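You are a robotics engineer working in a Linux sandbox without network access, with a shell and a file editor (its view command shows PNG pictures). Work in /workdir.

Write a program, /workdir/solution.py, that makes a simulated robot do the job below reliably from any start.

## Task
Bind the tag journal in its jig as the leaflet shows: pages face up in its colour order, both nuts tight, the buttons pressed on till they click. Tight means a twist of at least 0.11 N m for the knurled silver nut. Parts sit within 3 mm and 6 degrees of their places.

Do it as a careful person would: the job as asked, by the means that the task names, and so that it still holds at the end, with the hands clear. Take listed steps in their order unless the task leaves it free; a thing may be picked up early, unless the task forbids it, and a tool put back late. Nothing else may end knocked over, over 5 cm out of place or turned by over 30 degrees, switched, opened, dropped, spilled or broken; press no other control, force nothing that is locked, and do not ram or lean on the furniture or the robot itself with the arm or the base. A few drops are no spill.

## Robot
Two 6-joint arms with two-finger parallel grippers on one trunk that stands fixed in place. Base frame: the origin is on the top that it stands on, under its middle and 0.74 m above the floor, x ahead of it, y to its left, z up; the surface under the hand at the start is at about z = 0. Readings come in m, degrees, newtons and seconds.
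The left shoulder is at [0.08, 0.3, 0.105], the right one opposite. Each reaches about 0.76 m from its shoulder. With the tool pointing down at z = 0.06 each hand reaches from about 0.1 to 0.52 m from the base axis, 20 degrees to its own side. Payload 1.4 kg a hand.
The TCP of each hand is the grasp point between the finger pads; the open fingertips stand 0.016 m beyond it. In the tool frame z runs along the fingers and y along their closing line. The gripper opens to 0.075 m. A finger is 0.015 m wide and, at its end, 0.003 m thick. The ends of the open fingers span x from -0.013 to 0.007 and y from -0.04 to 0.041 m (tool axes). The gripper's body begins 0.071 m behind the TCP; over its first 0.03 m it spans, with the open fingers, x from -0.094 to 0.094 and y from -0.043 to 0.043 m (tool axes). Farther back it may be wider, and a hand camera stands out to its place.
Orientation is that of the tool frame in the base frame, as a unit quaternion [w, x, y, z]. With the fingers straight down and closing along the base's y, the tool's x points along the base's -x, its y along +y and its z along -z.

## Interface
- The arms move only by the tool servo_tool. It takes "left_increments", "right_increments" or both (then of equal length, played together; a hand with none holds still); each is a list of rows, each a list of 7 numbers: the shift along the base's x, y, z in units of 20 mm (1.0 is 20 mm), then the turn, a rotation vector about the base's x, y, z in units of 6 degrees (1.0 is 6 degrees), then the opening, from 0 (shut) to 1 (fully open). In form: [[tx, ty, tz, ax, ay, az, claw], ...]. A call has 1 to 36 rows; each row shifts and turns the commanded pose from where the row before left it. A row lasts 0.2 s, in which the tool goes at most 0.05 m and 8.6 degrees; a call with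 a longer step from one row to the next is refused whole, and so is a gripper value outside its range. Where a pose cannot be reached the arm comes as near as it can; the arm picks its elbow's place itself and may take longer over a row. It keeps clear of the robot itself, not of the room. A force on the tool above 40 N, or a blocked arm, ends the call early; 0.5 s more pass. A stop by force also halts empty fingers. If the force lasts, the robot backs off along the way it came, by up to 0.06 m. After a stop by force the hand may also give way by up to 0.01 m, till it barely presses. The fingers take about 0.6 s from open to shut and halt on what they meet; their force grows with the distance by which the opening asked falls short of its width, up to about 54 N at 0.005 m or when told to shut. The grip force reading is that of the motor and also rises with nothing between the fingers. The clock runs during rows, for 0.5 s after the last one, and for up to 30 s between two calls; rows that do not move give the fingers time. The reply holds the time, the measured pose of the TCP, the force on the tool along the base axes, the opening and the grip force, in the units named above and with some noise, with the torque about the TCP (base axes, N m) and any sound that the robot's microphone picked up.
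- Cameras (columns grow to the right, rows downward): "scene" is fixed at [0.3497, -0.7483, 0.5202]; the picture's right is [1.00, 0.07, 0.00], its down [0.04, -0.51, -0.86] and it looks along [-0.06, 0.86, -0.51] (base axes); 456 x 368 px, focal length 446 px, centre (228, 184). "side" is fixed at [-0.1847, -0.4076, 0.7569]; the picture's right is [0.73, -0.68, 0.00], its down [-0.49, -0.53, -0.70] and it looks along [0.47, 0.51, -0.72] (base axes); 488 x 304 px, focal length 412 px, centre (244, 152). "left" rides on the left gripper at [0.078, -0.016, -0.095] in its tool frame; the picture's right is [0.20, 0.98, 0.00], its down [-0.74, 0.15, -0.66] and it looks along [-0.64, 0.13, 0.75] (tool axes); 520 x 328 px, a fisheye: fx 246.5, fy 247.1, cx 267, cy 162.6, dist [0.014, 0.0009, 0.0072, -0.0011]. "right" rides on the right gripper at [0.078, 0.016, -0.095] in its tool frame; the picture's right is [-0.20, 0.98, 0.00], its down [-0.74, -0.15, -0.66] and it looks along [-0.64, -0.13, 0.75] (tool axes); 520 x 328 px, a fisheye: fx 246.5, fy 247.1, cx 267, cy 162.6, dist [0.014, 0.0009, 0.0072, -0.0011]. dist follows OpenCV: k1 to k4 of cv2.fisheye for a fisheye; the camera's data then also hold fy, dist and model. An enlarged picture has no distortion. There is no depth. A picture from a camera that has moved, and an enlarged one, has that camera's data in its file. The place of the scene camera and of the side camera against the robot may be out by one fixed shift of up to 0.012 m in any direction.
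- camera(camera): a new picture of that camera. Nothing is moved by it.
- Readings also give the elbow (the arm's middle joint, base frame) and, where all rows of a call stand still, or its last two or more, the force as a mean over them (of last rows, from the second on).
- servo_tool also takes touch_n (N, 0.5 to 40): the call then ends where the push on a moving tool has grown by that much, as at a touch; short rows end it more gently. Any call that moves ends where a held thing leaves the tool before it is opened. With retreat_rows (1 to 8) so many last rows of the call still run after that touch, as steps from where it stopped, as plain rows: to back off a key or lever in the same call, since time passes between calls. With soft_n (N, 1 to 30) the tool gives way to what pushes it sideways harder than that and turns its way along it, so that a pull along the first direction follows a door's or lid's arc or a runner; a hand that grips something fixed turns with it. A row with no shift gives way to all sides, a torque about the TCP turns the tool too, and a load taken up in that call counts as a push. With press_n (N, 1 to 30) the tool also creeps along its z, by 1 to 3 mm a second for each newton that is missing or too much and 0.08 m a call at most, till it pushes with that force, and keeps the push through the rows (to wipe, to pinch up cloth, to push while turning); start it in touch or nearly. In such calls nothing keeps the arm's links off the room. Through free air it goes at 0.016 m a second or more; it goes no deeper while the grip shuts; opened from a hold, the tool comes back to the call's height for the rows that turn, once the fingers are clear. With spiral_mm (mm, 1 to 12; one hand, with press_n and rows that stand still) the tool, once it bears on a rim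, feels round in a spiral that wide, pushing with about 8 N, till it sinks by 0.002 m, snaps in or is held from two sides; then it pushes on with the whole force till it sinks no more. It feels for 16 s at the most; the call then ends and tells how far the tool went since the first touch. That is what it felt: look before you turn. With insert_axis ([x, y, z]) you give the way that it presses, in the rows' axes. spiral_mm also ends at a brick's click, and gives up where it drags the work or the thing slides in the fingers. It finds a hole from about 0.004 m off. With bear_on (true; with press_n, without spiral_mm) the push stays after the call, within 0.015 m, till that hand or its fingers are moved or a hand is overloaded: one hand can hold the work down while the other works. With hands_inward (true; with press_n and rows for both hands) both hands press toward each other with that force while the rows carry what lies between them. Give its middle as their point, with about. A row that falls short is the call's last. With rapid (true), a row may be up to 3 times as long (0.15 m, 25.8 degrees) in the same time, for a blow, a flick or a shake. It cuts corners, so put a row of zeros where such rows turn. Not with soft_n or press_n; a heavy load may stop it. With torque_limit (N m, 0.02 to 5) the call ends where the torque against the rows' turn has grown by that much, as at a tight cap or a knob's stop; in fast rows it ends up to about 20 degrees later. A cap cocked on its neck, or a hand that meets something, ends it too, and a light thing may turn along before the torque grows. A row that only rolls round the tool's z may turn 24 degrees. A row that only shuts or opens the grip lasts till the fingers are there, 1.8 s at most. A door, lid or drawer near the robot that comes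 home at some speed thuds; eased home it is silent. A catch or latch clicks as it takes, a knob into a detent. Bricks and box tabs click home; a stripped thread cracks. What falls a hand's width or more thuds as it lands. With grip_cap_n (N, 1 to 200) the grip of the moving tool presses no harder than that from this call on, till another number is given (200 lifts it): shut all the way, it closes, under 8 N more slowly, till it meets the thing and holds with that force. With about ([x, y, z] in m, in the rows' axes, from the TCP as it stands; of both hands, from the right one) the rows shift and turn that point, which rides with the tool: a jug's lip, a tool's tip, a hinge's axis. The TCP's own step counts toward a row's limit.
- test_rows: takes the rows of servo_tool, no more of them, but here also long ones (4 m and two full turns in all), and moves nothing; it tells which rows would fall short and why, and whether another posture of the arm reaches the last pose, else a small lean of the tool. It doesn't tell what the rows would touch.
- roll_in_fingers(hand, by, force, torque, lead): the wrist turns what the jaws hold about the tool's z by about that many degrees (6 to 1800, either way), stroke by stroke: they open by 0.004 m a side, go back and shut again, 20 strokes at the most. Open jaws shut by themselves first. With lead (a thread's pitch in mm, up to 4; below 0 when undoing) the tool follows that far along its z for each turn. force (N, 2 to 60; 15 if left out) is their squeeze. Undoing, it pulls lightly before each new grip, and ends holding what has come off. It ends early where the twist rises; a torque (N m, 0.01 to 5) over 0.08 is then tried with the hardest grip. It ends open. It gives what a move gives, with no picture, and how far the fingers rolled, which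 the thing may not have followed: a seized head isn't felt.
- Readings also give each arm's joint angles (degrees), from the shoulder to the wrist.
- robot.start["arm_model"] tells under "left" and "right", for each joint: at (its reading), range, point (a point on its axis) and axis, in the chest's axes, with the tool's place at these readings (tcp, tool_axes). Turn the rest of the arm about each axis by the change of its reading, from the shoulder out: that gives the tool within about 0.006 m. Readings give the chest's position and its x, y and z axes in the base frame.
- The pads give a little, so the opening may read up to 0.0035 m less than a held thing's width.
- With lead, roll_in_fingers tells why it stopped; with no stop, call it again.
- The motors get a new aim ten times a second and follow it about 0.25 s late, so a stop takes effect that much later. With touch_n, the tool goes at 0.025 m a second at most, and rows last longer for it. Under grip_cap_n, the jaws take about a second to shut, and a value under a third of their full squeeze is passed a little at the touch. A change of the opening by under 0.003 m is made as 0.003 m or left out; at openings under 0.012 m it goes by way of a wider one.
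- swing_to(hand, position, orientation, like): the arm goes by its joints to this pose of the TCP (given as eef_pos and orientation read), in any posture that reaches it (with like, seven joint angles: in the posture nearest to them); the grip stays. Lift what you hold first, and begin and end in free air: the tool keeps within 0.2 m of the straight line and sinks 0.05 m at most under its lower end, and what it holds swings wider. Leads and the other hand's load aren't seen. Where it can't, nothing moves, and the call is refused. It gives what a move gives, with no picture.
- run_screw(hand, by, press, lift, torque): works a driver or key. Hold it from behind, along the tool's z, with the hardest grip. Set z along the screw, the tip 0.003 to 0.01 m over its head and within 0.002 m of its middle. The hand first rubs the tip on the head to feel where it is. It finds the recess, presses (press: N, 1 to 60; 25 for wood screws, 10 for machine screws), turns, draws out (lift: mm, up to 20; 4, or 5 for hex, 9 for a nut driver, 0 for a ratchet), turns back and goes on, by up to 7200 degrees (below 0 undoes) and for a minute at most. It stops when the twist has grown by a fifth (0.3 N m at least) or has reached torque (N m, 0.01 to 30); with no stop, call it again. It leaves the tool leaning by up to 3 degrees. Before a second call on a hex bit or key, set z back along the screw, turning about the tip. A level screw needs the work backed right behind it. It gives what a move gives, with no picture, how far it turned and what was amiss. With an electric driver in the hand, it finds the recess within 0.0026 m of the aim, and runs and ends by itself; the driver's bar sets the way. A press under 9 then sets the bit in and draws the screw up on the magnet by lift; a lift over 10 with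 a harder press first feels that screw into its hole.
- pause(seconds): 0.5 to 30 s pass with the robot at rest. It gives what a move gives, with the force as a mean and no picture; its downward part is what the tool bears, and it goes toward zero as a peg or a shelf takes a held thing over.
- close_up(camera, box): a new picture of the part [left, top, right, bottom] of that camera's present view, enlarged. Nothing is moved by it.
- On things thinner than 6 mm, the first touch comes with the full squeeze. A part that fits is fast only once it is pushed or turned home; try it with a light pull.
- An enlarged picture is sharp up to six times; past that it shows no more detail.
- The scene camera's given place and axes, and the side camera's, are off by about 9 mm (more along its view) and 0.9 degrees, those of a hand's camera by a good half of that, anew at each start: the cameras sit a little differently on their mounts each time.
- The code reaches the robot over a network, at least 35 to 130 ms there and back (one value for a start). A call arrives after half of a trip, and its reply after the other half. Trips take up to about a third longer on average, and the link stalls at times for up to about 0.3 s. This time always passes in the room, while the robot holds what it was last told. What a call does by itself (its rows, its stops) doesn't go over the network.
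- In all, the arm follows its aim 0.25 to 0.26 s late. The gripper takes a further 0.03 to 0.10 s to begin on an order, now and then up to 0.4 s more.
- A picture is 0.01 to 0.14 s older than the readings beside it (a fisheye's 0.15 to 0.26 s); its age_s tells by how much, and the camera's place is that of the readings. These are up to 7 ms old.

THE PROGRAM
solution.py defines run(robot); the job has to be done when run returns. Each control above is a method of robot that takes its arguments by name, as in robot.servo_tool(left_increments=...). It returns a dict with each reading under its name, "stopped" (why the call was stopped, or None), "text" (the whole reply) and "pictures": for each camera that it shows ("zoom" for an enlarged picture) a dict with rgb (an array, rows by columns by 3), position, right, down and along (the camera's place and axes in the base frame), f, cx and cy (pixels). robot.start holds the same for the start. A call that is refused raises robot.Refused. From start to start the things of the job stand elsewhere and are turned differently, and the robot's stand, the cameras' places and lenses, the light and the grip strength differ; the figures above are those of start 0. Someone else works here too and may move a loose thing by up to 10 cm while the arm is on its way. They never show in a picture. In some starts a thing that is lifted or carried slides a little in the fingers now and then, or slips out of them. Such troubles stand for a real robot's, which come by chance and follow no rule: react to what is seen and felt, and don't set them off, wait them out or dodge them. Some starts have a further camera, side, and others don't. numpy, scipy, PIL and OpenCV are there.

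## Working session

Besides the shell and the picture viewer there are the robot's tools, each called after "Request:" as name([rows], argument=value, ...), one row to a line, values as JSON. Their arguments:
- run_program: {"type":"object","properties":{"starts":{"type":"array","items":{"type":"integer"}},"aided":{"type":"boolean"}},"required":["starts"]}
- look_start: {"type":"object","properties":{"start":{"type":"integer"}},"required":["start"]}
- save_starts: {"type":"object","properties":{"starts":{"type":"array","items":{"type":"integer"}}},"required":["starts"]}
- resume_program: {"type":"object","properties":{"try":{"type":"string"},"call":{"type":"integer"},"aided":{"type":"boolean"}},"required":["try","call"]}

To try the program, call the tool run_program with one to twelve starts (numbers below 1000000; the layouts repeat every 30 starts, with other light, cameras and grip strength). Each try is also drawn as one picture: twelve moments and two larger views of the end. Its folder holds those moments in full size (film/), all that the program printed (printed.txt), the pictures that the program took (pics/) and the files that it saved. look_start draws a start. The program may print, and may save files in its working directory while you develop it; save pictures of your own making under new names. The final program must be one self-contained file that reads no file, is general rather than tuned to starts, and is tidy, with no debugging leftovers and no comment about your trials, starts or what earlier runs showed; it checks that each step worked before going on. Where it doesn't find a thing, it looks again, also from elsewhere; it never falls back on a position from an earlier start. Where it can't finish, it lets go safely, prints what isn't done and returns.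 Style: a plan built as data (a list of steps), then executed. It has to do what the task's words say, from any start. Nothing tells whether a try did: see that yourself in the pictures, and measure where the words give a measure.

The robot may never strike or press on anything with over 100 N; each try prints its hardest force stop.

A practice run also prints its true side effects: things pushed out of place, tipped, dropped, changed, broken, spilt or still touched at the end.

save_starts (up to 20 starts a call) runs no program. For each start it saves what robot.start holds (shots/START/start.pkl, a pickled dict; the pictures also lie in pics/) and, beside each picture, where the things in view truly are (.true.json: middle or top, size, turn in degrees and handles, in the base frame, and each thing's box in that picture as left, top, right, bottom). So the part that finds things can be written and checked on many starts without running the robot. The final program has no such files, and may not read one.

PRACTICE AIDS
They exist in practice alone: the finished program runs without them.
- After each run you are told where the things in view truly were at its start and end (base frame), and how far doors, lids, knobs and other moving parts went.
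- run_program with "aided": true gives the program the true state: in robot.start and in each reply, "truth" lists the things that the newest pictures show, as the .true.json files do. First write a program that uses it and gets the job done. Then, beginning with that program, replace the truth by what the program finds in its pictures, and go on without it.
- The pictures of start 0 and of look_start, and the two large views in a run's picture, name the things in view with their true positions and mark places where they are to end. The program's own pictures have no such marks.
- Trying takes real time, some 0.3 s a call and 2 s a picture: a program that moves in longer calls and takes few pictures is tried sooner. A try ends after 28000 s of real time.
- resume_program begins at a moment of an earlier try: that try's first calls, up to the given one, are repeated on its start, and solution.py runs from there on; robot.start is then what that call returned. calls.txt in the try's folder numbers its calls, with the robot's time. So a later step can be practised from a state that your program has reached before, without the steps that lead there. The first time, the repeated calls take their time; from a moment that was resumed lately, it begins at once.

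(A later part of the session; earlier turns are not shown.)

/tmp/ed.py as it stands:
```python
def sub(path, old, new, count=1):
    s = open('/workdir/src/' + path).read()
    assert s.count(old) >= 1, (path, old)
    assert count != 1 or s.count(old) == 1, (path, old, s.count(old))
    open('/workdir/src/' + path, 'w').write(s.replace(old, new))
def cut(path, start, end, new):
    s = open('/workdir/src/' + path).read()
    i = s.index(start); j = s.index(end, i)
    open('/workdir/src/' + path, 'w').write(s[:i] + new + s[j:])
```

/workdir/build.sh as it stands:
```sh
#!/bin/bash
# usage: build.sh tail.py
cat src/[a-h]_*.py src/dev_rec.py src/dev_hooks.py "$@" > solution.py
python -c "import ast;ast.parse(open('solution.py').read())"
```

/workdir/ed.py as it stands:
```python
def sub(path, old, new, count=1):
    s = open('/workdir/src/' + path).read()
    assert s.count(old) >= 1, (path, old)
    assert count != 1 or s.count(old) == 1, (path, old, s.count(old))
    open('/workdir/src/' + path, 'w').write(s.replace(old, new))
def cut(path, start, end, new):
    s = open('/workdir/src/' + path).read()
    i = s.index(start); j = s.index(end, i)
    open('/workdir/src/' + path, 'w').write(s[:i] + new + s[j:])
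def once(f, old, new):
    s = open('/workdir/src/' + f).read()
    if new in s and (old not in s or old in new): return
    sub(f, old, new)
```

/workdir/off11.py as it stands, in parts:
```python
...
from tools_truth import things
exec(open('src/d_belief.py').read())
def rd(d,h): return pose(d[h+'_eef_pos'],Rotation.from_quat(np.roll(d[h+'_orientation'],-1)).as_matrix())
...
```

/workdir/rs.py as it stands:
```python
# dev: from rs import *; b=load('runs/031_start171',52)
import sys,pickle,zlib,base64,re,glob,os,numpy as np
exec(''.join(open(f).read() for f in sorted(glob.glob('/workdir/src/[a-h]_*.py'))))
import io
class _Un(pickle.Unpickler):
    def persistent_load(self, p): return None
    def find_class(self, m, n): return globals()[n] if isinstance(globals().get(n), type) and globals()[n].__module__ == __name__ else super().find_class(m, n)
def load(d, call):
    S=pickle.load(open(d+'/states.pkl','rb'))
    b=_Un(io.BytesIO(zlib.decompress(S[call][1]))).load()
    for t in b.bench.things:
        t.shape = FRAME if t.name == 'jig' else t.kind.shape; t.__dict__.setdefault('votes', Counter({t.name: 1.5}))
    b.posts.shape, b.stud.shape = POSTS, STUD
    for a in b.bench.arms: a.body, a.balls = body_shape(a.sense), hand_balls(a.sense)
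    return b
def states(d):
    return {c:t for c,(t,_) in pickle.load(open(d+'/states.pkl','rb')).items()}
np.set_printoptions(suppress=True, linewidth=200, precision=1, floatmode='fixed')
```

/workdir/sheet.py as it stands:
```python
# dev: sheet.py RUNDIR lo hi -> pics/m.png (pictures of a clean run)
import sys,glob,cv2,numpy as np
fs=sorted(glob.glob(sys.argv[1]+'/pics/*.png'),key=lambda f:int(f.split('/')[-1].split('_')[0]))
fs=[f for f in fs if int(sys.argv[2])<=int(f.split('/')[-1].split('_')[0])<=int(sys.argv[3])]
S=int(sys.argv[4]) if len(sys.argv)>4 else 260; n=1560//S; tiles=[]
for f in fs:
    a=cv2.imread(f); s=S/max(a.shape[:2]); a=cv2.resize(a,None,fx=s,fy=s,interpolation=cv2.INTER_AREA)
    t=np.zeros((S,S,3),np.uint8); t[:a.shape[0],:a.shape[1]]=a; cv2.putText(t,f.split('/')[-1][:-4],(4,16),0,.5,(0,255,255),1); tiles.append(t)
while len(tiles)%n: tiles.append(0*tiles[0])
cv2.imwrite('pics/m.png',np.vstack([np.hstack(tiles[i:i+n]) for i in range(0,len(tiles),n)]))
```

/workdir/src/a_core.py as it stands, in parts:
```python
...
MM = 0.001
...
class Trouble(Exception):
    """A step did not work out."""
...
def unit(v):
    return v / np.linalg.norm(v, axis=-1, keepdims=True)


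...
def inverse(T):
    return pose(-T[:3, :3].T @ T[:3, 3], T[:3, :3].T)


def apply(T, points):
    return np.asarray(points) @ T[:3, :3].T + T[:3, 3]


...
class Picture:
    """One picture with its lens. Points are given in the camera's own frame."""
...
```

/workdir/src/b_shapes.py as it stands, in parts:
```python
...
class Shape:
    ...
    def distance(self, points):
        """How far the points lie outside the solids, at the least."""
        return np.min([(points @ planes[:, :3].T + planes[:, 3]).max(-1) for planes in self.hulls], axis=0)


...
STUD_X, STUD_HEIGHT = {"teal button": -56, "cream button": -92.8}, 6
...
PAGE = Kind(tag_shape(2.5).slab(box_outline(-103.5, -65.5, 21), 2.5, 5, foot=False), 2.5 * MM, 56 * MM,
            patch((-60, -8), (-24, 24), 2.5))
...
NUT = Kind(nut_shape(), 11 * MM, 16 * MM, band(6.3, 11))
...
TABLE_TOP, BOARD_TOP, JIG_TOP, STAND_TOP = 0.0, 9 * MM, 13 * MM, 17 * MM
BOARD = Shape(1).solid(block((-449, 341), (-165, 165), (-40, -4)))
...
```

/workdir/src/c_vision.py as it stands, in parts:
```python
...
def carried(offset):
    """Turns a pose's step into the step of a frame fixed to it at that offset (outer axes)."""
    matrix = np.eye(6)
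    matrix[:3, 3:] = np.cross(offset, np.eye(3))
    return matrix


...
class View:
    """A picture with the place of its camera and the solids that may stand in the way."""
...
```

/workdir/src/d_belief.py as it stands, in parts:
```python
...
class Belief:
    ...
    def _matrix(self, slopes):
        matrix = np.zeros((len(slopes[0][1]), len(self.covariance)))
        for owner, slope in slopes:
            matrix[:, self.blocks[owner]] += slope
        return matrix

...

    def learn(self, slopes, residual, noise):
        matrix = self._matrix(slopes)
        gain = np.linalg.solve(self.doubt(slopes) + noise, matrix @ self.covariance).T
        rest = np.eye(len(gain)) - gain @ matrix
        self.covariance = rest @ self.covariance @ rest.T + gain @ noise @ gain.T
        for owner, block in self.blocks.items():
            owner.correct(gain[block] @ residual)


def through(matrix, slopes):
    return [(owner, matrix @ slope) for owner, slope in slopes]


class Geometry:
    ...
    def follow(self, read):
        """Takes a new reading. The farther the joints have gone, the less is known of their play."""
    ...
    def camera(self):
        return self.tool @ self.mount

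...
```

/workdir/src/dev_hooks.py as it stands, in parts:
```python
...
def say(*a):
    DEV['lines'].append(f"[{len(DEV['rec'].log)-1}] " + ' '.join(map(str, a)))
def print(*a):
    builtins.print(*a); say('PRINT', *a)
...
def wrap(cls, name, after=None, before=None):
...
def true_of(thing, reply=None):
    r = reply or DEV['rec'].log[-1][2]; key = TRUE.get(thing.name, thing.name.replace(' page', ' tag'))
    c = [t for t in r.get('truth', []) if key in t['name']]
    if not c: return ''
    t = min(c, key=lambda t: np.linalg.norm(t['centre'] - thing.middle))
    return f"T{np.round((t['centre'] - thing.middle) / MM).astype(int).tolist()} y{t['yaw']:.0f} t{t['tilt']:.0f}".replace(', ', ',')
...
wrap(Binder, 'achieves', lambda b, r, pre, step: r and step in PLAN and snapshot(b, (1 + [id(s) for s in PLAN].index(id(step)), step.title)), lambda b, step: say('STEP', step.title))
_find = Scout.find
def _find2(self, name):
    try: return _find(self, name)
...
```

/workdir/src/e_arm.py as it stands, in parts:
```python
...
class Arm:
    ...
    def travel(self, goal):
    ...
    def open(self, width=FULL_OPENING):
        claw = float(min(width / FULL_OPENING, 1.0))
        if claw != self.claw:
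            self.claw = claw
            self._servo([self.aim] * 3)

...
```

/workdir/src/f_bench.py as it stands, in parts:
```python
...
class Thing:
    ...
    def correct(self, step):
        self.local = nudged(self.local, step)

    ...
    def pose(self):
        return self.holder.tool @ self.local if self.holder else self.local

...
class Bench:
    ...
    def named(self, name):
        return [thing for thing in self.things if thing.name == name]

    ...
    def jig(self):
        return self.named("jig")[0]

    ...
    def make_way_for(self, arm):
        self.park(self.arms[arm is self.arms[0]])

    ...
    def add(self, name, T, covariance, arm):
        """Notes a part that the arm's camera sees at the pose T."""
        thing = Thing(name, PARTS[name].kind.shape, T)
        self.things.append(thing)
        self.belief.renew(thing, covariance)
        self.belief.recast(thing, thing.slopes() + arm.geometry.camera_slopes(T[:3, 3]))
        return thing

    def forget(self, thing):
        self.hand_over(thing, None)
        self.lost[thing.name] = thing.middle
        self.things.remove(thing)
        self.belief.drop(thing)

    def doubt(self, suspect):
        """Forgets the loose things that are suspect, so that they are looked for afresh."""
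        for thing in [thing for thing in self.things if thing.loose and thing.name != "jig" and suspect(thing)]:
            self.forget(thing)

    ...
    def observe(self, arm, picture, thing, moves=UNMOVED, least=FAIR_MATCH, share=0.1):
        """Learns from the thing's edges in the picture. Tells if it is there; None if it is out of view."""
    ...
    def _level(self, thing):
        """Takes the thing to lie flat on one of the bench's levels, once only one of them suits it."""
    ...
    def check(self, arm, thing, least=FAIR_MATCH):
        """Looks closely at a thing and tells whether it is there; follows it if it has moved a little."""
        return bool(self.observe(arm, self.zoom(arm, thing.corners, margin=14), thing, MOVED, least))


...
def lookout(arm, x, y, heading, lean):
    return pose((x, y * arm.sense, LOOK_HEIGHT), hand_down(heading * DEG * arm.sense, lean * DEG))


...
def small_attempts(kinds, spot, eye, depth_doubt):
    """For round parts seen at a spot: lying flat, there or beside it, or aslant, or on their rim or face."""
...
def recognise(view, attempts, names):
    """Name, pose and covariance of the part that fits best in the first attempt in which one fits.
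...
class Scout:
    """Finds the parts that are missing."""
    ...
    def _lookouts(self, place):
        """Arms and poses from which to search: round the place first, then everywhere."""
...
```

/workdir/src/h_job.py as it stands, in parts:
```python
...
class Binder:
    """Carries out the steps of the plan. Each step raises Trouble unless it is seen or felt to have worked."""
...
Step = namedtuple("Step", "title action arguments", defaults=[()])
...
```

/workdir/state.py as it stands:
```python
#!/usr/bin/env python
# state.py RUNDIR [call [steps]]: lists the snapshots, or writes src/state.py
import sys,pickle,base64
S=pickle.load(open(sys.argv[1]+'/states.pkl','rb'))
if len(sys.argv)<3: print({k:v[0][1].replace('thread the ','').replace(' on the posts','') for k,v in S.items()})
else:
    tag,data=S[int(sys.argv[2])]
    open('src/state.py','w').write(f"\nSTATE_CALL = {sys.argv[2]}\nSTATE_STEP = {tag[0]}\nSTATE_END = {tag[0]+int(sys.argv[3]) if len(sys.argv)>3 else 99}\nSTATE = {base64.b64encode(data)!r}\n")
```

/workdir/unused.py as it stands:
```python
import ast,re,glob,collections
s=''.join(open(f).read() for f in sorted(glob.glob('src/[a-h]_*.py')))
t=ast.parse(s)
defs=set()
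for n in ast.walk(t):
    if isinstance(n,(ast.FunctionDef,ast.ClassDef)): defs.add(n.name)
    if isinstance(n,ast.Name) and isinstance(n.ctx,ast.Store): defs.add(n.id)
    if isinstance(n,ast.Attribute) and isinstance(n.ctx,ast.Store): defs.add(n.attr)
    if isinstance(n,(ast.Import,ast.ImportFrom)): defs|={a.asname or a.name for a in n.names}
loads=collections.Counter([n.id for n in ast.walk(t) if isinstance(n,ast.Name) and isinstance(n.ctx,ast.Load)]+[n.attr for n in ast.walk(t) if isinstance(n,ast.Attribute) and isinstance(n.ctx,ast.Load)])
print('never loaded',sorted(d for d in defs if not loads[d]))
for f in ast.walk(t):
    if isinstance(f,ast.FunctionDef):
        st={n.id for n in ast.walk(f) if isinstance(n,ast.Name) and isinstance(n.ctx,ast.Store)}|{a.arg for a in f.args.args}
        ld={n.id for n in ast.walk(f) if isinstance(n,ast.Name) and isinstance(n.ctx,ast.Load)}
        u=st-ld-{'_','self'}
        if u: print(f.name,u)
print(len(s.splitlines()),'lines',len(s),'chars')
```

View /workdir/pics/m.png

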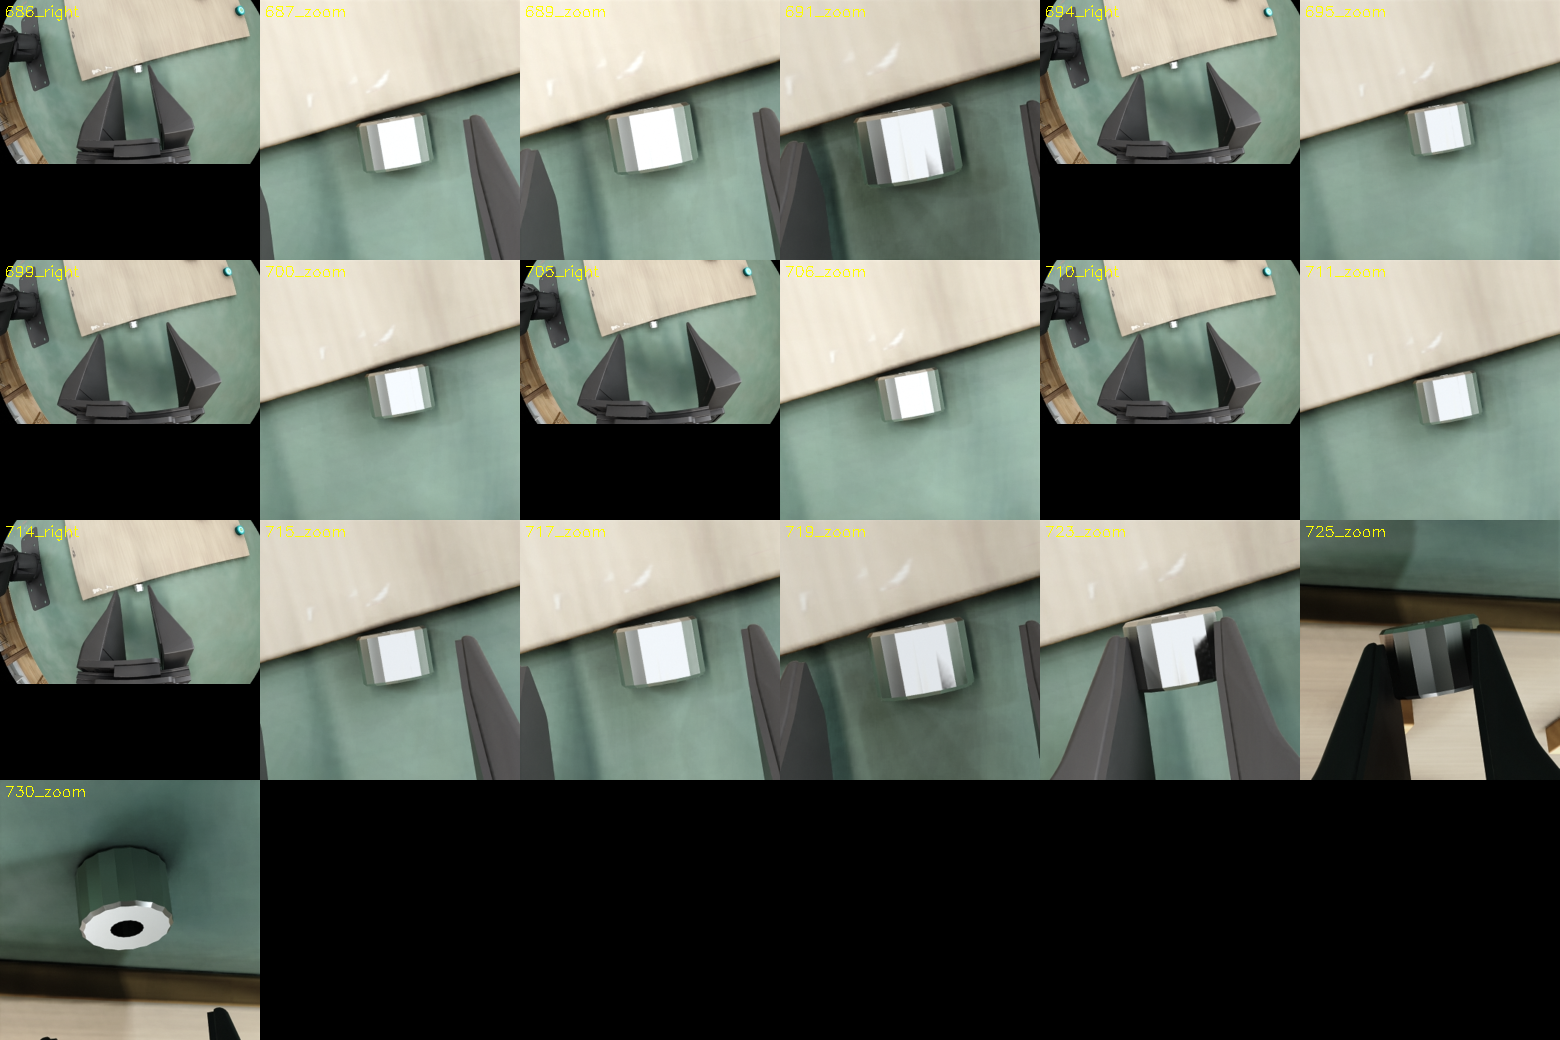

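```bash
cd /workdir && cat > off66.py <<'E'
from rs import *
import json
def pic(f):
    d=json.load(open(f[:-4]+'.json')); d['rgb']=cv2.imread(f)[...,::-1].copy(); return Picture(d)
D='runs/037_start214/pics/'
for i in (687,689,691,695,700,706,711,715,717,719):
    p=pic(D+f'{i}_zoom.png'); v=View(p,p.read,[])
    ray=p.read[:3,:3]@unit(np.r_[(p.size/2-p.centre)/p.focal,1]); spot=v.eye+ray*(0.012-v.eye[2])/ray[2]
    r=recognise(v,small_attempts([NUT],spot,v.eye,.08),['nut'])
    print(i,v.eye/MM,None if r is None else (apply(r[1],NUT.shape.middle)/MM,r[1][:3,2]*57))
E
python off66.py
```

```text
687 [ 308.8 -409.9  203.6] (array([ 284.4, -409.5,    3.6]), array([ -4.7, -56.8,   2.2]))
689 [ 311.6 -411.9  171.9] (array([ 285.5, -410.9,    7.7]), array([ 5.3, 56.7,  2.8]))
691 [ 310.3 -412.3  148.1] (array([ 285.4, -413.0,    8.4]), array([ 5.4, 56.7,  2.6]))
695 [ 304.2 -409.5  223.5] (array([ 283.8, -409.3,    0.7]), array([ 5.4, 56.7,  2.2]))
700 [ 304.3 -410.4  224.4] (array([ 283.6, -408.8,    1.3]), array([ -5.1, -56.7,  -1.7]))
706 [ 303.8 -410.1  224.9] (array([ 283.3, -409.2,    1.1]), array([ -5.2, -56.7,   2.0]))
711 [ 304.4 -409.9  225.9] (array([ 284.4, -408.7,   11.8]), array([ -5.0, -56.8,  -1.5]))
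715 [ 305.3 -411.2  204.6] (array([ 284.2, -409.8,    3.7]), array([ -5.2, -56.7,   2.0]))
717 [ 307.3 -411.1  173.0] (array([ 285.4, -410.8,    5.5]), array([ -4.7, -56.8,   2.5]))
719 [ 308.4 -411.9  151.1] (array([ 285.9, -412.2,   10.1]), array([ -5.1, -56.7,  -2.3]))
```

```bash
cd /workdir && cat > e7.py <<'E'
from ed import *
once('f_bench.py', '''            self._level(thing)
        if thing.loose and thing.kind in (PAGE''', '''            self._level(thing)
        if thing.loose and not thing.levelled:
            self._unsink(thing)
        if thing.loose and thing.kind in (PAGE''')
once('f_bench.py', '''    def look(self, arm):
        """A wide picture''', '''    def _unsink(self, thing):
        """Brings a thing up that seems to reach into the table, or into the board that its middle is over."""
        for level in (TABLE_TOP, BOARD_TOP):
            foot, below = min(thing.corners, key=lambda corner: corner[2]), thing.middle * (1, 1, 0)
            over_board = any(BOARD.distance(apply(inverse(jig.pose), below)) < -6 * MM for jig in self.named("jig"))
            if foot[2] < level - MM and (over_board or level == TABLE_TOP):
                slopes = [(thing, carried(foot - thing.pose[:3, 3])[2:3])]
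                self.belief.learn(slopes, level - foot[2:], np.eye(1) * MM ** 2)

    def look(self, arm):
        """A wide picture''')
once('f_bench.py', '''    def _urgency(self, thing):''', '''    def unseen(self, things, place):
        """Those of the things that are not seen where they should be, from any of the lookouts near the place."""
        for arm, T in self._lookouts(place)[:6]:
            if things:
                self._go(arm, T)
                things = [thing for thing in things if not self.bench.check(arm, thing)]
        return things

    def _urgency(self, thing):''')
once('f_bench.py', '''    def _seek(self, arm, T, thorough=False):
        """Looks for all that is missing, with the tool at T or as near to it as it gets."""
        self.bench.make_way_for(arm)
        with suppress(Trouble):
            arm.travel(T)
        arm.open()
''', '''    def _go(self, arm, T):
        """Takes the open hand to a lookout, or as near to it as it gets."""
        self.bench.make_way_for(arm)
        with suppress(Trouble):
            arm.travel(T)
        arm.open()

    def _seek(self, arm, T, thorough=False):
        """Looks for all that is missing, from that lookout."""
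        self._go(arm, T)
''')
once('h_job.py', '''    # -------- when something goes wrong
''', '''    def inspect(self):
        cover = self.bench.named("red cover")[0]
        on_top = [thing for thing in self.bench.things if thing.fitted and thing.round]
        if unseen := self.scout.unseen(on_top + [cover], cover.middle):
            raise Trouble(f"the {unseen[0].name} is not seen in its place")

    # -------- when something goes wrong
''')
once('h_job.py', '''[name]) for name in STUD_X])
''', '''[name]) for name in STUD_X]
        + [Step("look the journal over", Binder.inspect)])
''')
E
python e7.py; python unused.py; grep -n "look the journal" src/h_job.py; ./state.py runs/035_start208
```

```text
never loaded ['_', '__init__']
2085 lines 102426 chars
364:        + [Step("look the journal over", Binder.inspect)])
{66: 'find the parts', 96: 'black page', 124: 'spacer', 173: 'pink page', 201: 'spacer', 230: 'cream page', 258: 'spacer', 288: 'teal page', 316: 'spacer', 345: 'yellow page', 374: 'spacer', 402: 'purple page', 432: 'spacer', 461: 'red cover', 491: 'brass bar', 517: 'set on the first nut', 620: 'run the first nut down', 646: 'set on the second nut', 749: 'tighten the second nut', 760: 'tighten the first nut', 774: 'make sure of the second nut', 804: 'press on the teal button', 833: 'press on the cream button'}
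```

```bash
cd /workdir && cat > e7.py <<'E'
from ed import *
s=open('src/d_belief.py').read()
if 'def amend' not in s:
  cut('d_belief.py', '    def learn(self, slopes, residual, noise):', 'def through(', '''    def amend(self, slopes, residual, noise):
        """Corrects the owners but leaves the doubt as it is. Returns the gain."""
        gain = np.linalg.solve(self.doubt(slopes) + noise, self._matrix(slopes) @ self.covariance).T
        for owner, block in self.blocks.items():
            owner.correct(gain[block] @ residual)
        return gain

    def learn(self, slopes, residual, noise):
        gain = self.amend(slopes, residual, noise)
        rest = np.eye(len(gain)) - gain @ self._matrix(slopes)
        self.covariance = rest @ self.covariance @ rest.T + gain @ noise @ gain.T


''')
once('f_bench.py', "self.belief.learn(slopes, level - foot[2:], np.eye(1) * MM ** 2)", "self.belief.amend(slopes, level - foot[2:], np.eye(1) * (0.5 * MM) ** 2)")
s=open('src/dev_hooks.py').read()
if '_unsink' not in s:
  sub('dev_hooks.py', "_find = Scout.find\n", "wrap(Bench, '_unsink', lambda b, r, pre, thing: np.linalg.norm(thing.middle - pre) > 1e-5 and say('   UNSINK', thing.name, pre / MM, thing.middle / MM, true_of(thing)), lambda b, thing: thing.middle)\n_find = Scout.find\n")
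E
python e7.py; cat > off67.py <<'E'
# the too-deep nut of 214, through the filter
from rs import *
import json
def pic(f):
    d=json.load(open(f[:-4]+'.json')); d['rgb']=cv2.imread(f)[...,::-1].copy(); return Picture(d)
import glob
for i in (695,700,706,711):
    b=load('runs/035_start209',list(states('runs/035_start209'))[14]); B=b.bench; arm=B.arms[1]
    p=pic(f'runs/037_start214/pics/{i}_zoom.png'); arm.geometry.follow(p.read@inverse(arm.geometry.drawn_mount))
    for t in B.things[:]:
        if t.round: B.forget(t)
    v=View(p,arm.geometry.camera,[])
    ray=v.camera[:3,:3]@unit(np.r_[(p.size/2-p.centre)/p.focal,1]); spot=v.eye+ray*(0.012-v.eye[2])/ray[2]
    r=recognise(v,small_attempts([NUT],spot,v.eye,.08),['nut'])
    th=B.add(*r,arm); m=th.middle; B.observe(arm,p,th); print(i,m/MM,th.middle/MM,th.pose[:3,2]*57,B.jig.pose[:3,3]/MM)
E
python off67.py
```

```text
695 [ 275.1 -399.7    3.6] [ 276.7 -399.2   16.9] [ -7.7 -56.5  -1.0] [343.1  28.4  12.7]
700 [ 275.0 -398.7    4.3] [ 276.6 -398.2   17.1] [ 8.5 56.2  4.8] [343.1  28.4  12.7]
706 [ 274.7 -399.1    4.4] [ 276.2 -398.7   16.8] [ -8.4 -56.4  -0.7] [343.1  28.4  12.7]
711 [ 275.1 -398.3    4.2] [ 276.7 -397.7   17.2] [ 8.3 56.2  4.6] [343.1  28.4  12.7]
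```

```bash
cd /workdir && ./build.sh && rm -rf old/src_038 && cp -r src old/src_038
```

```text
(no output)
```

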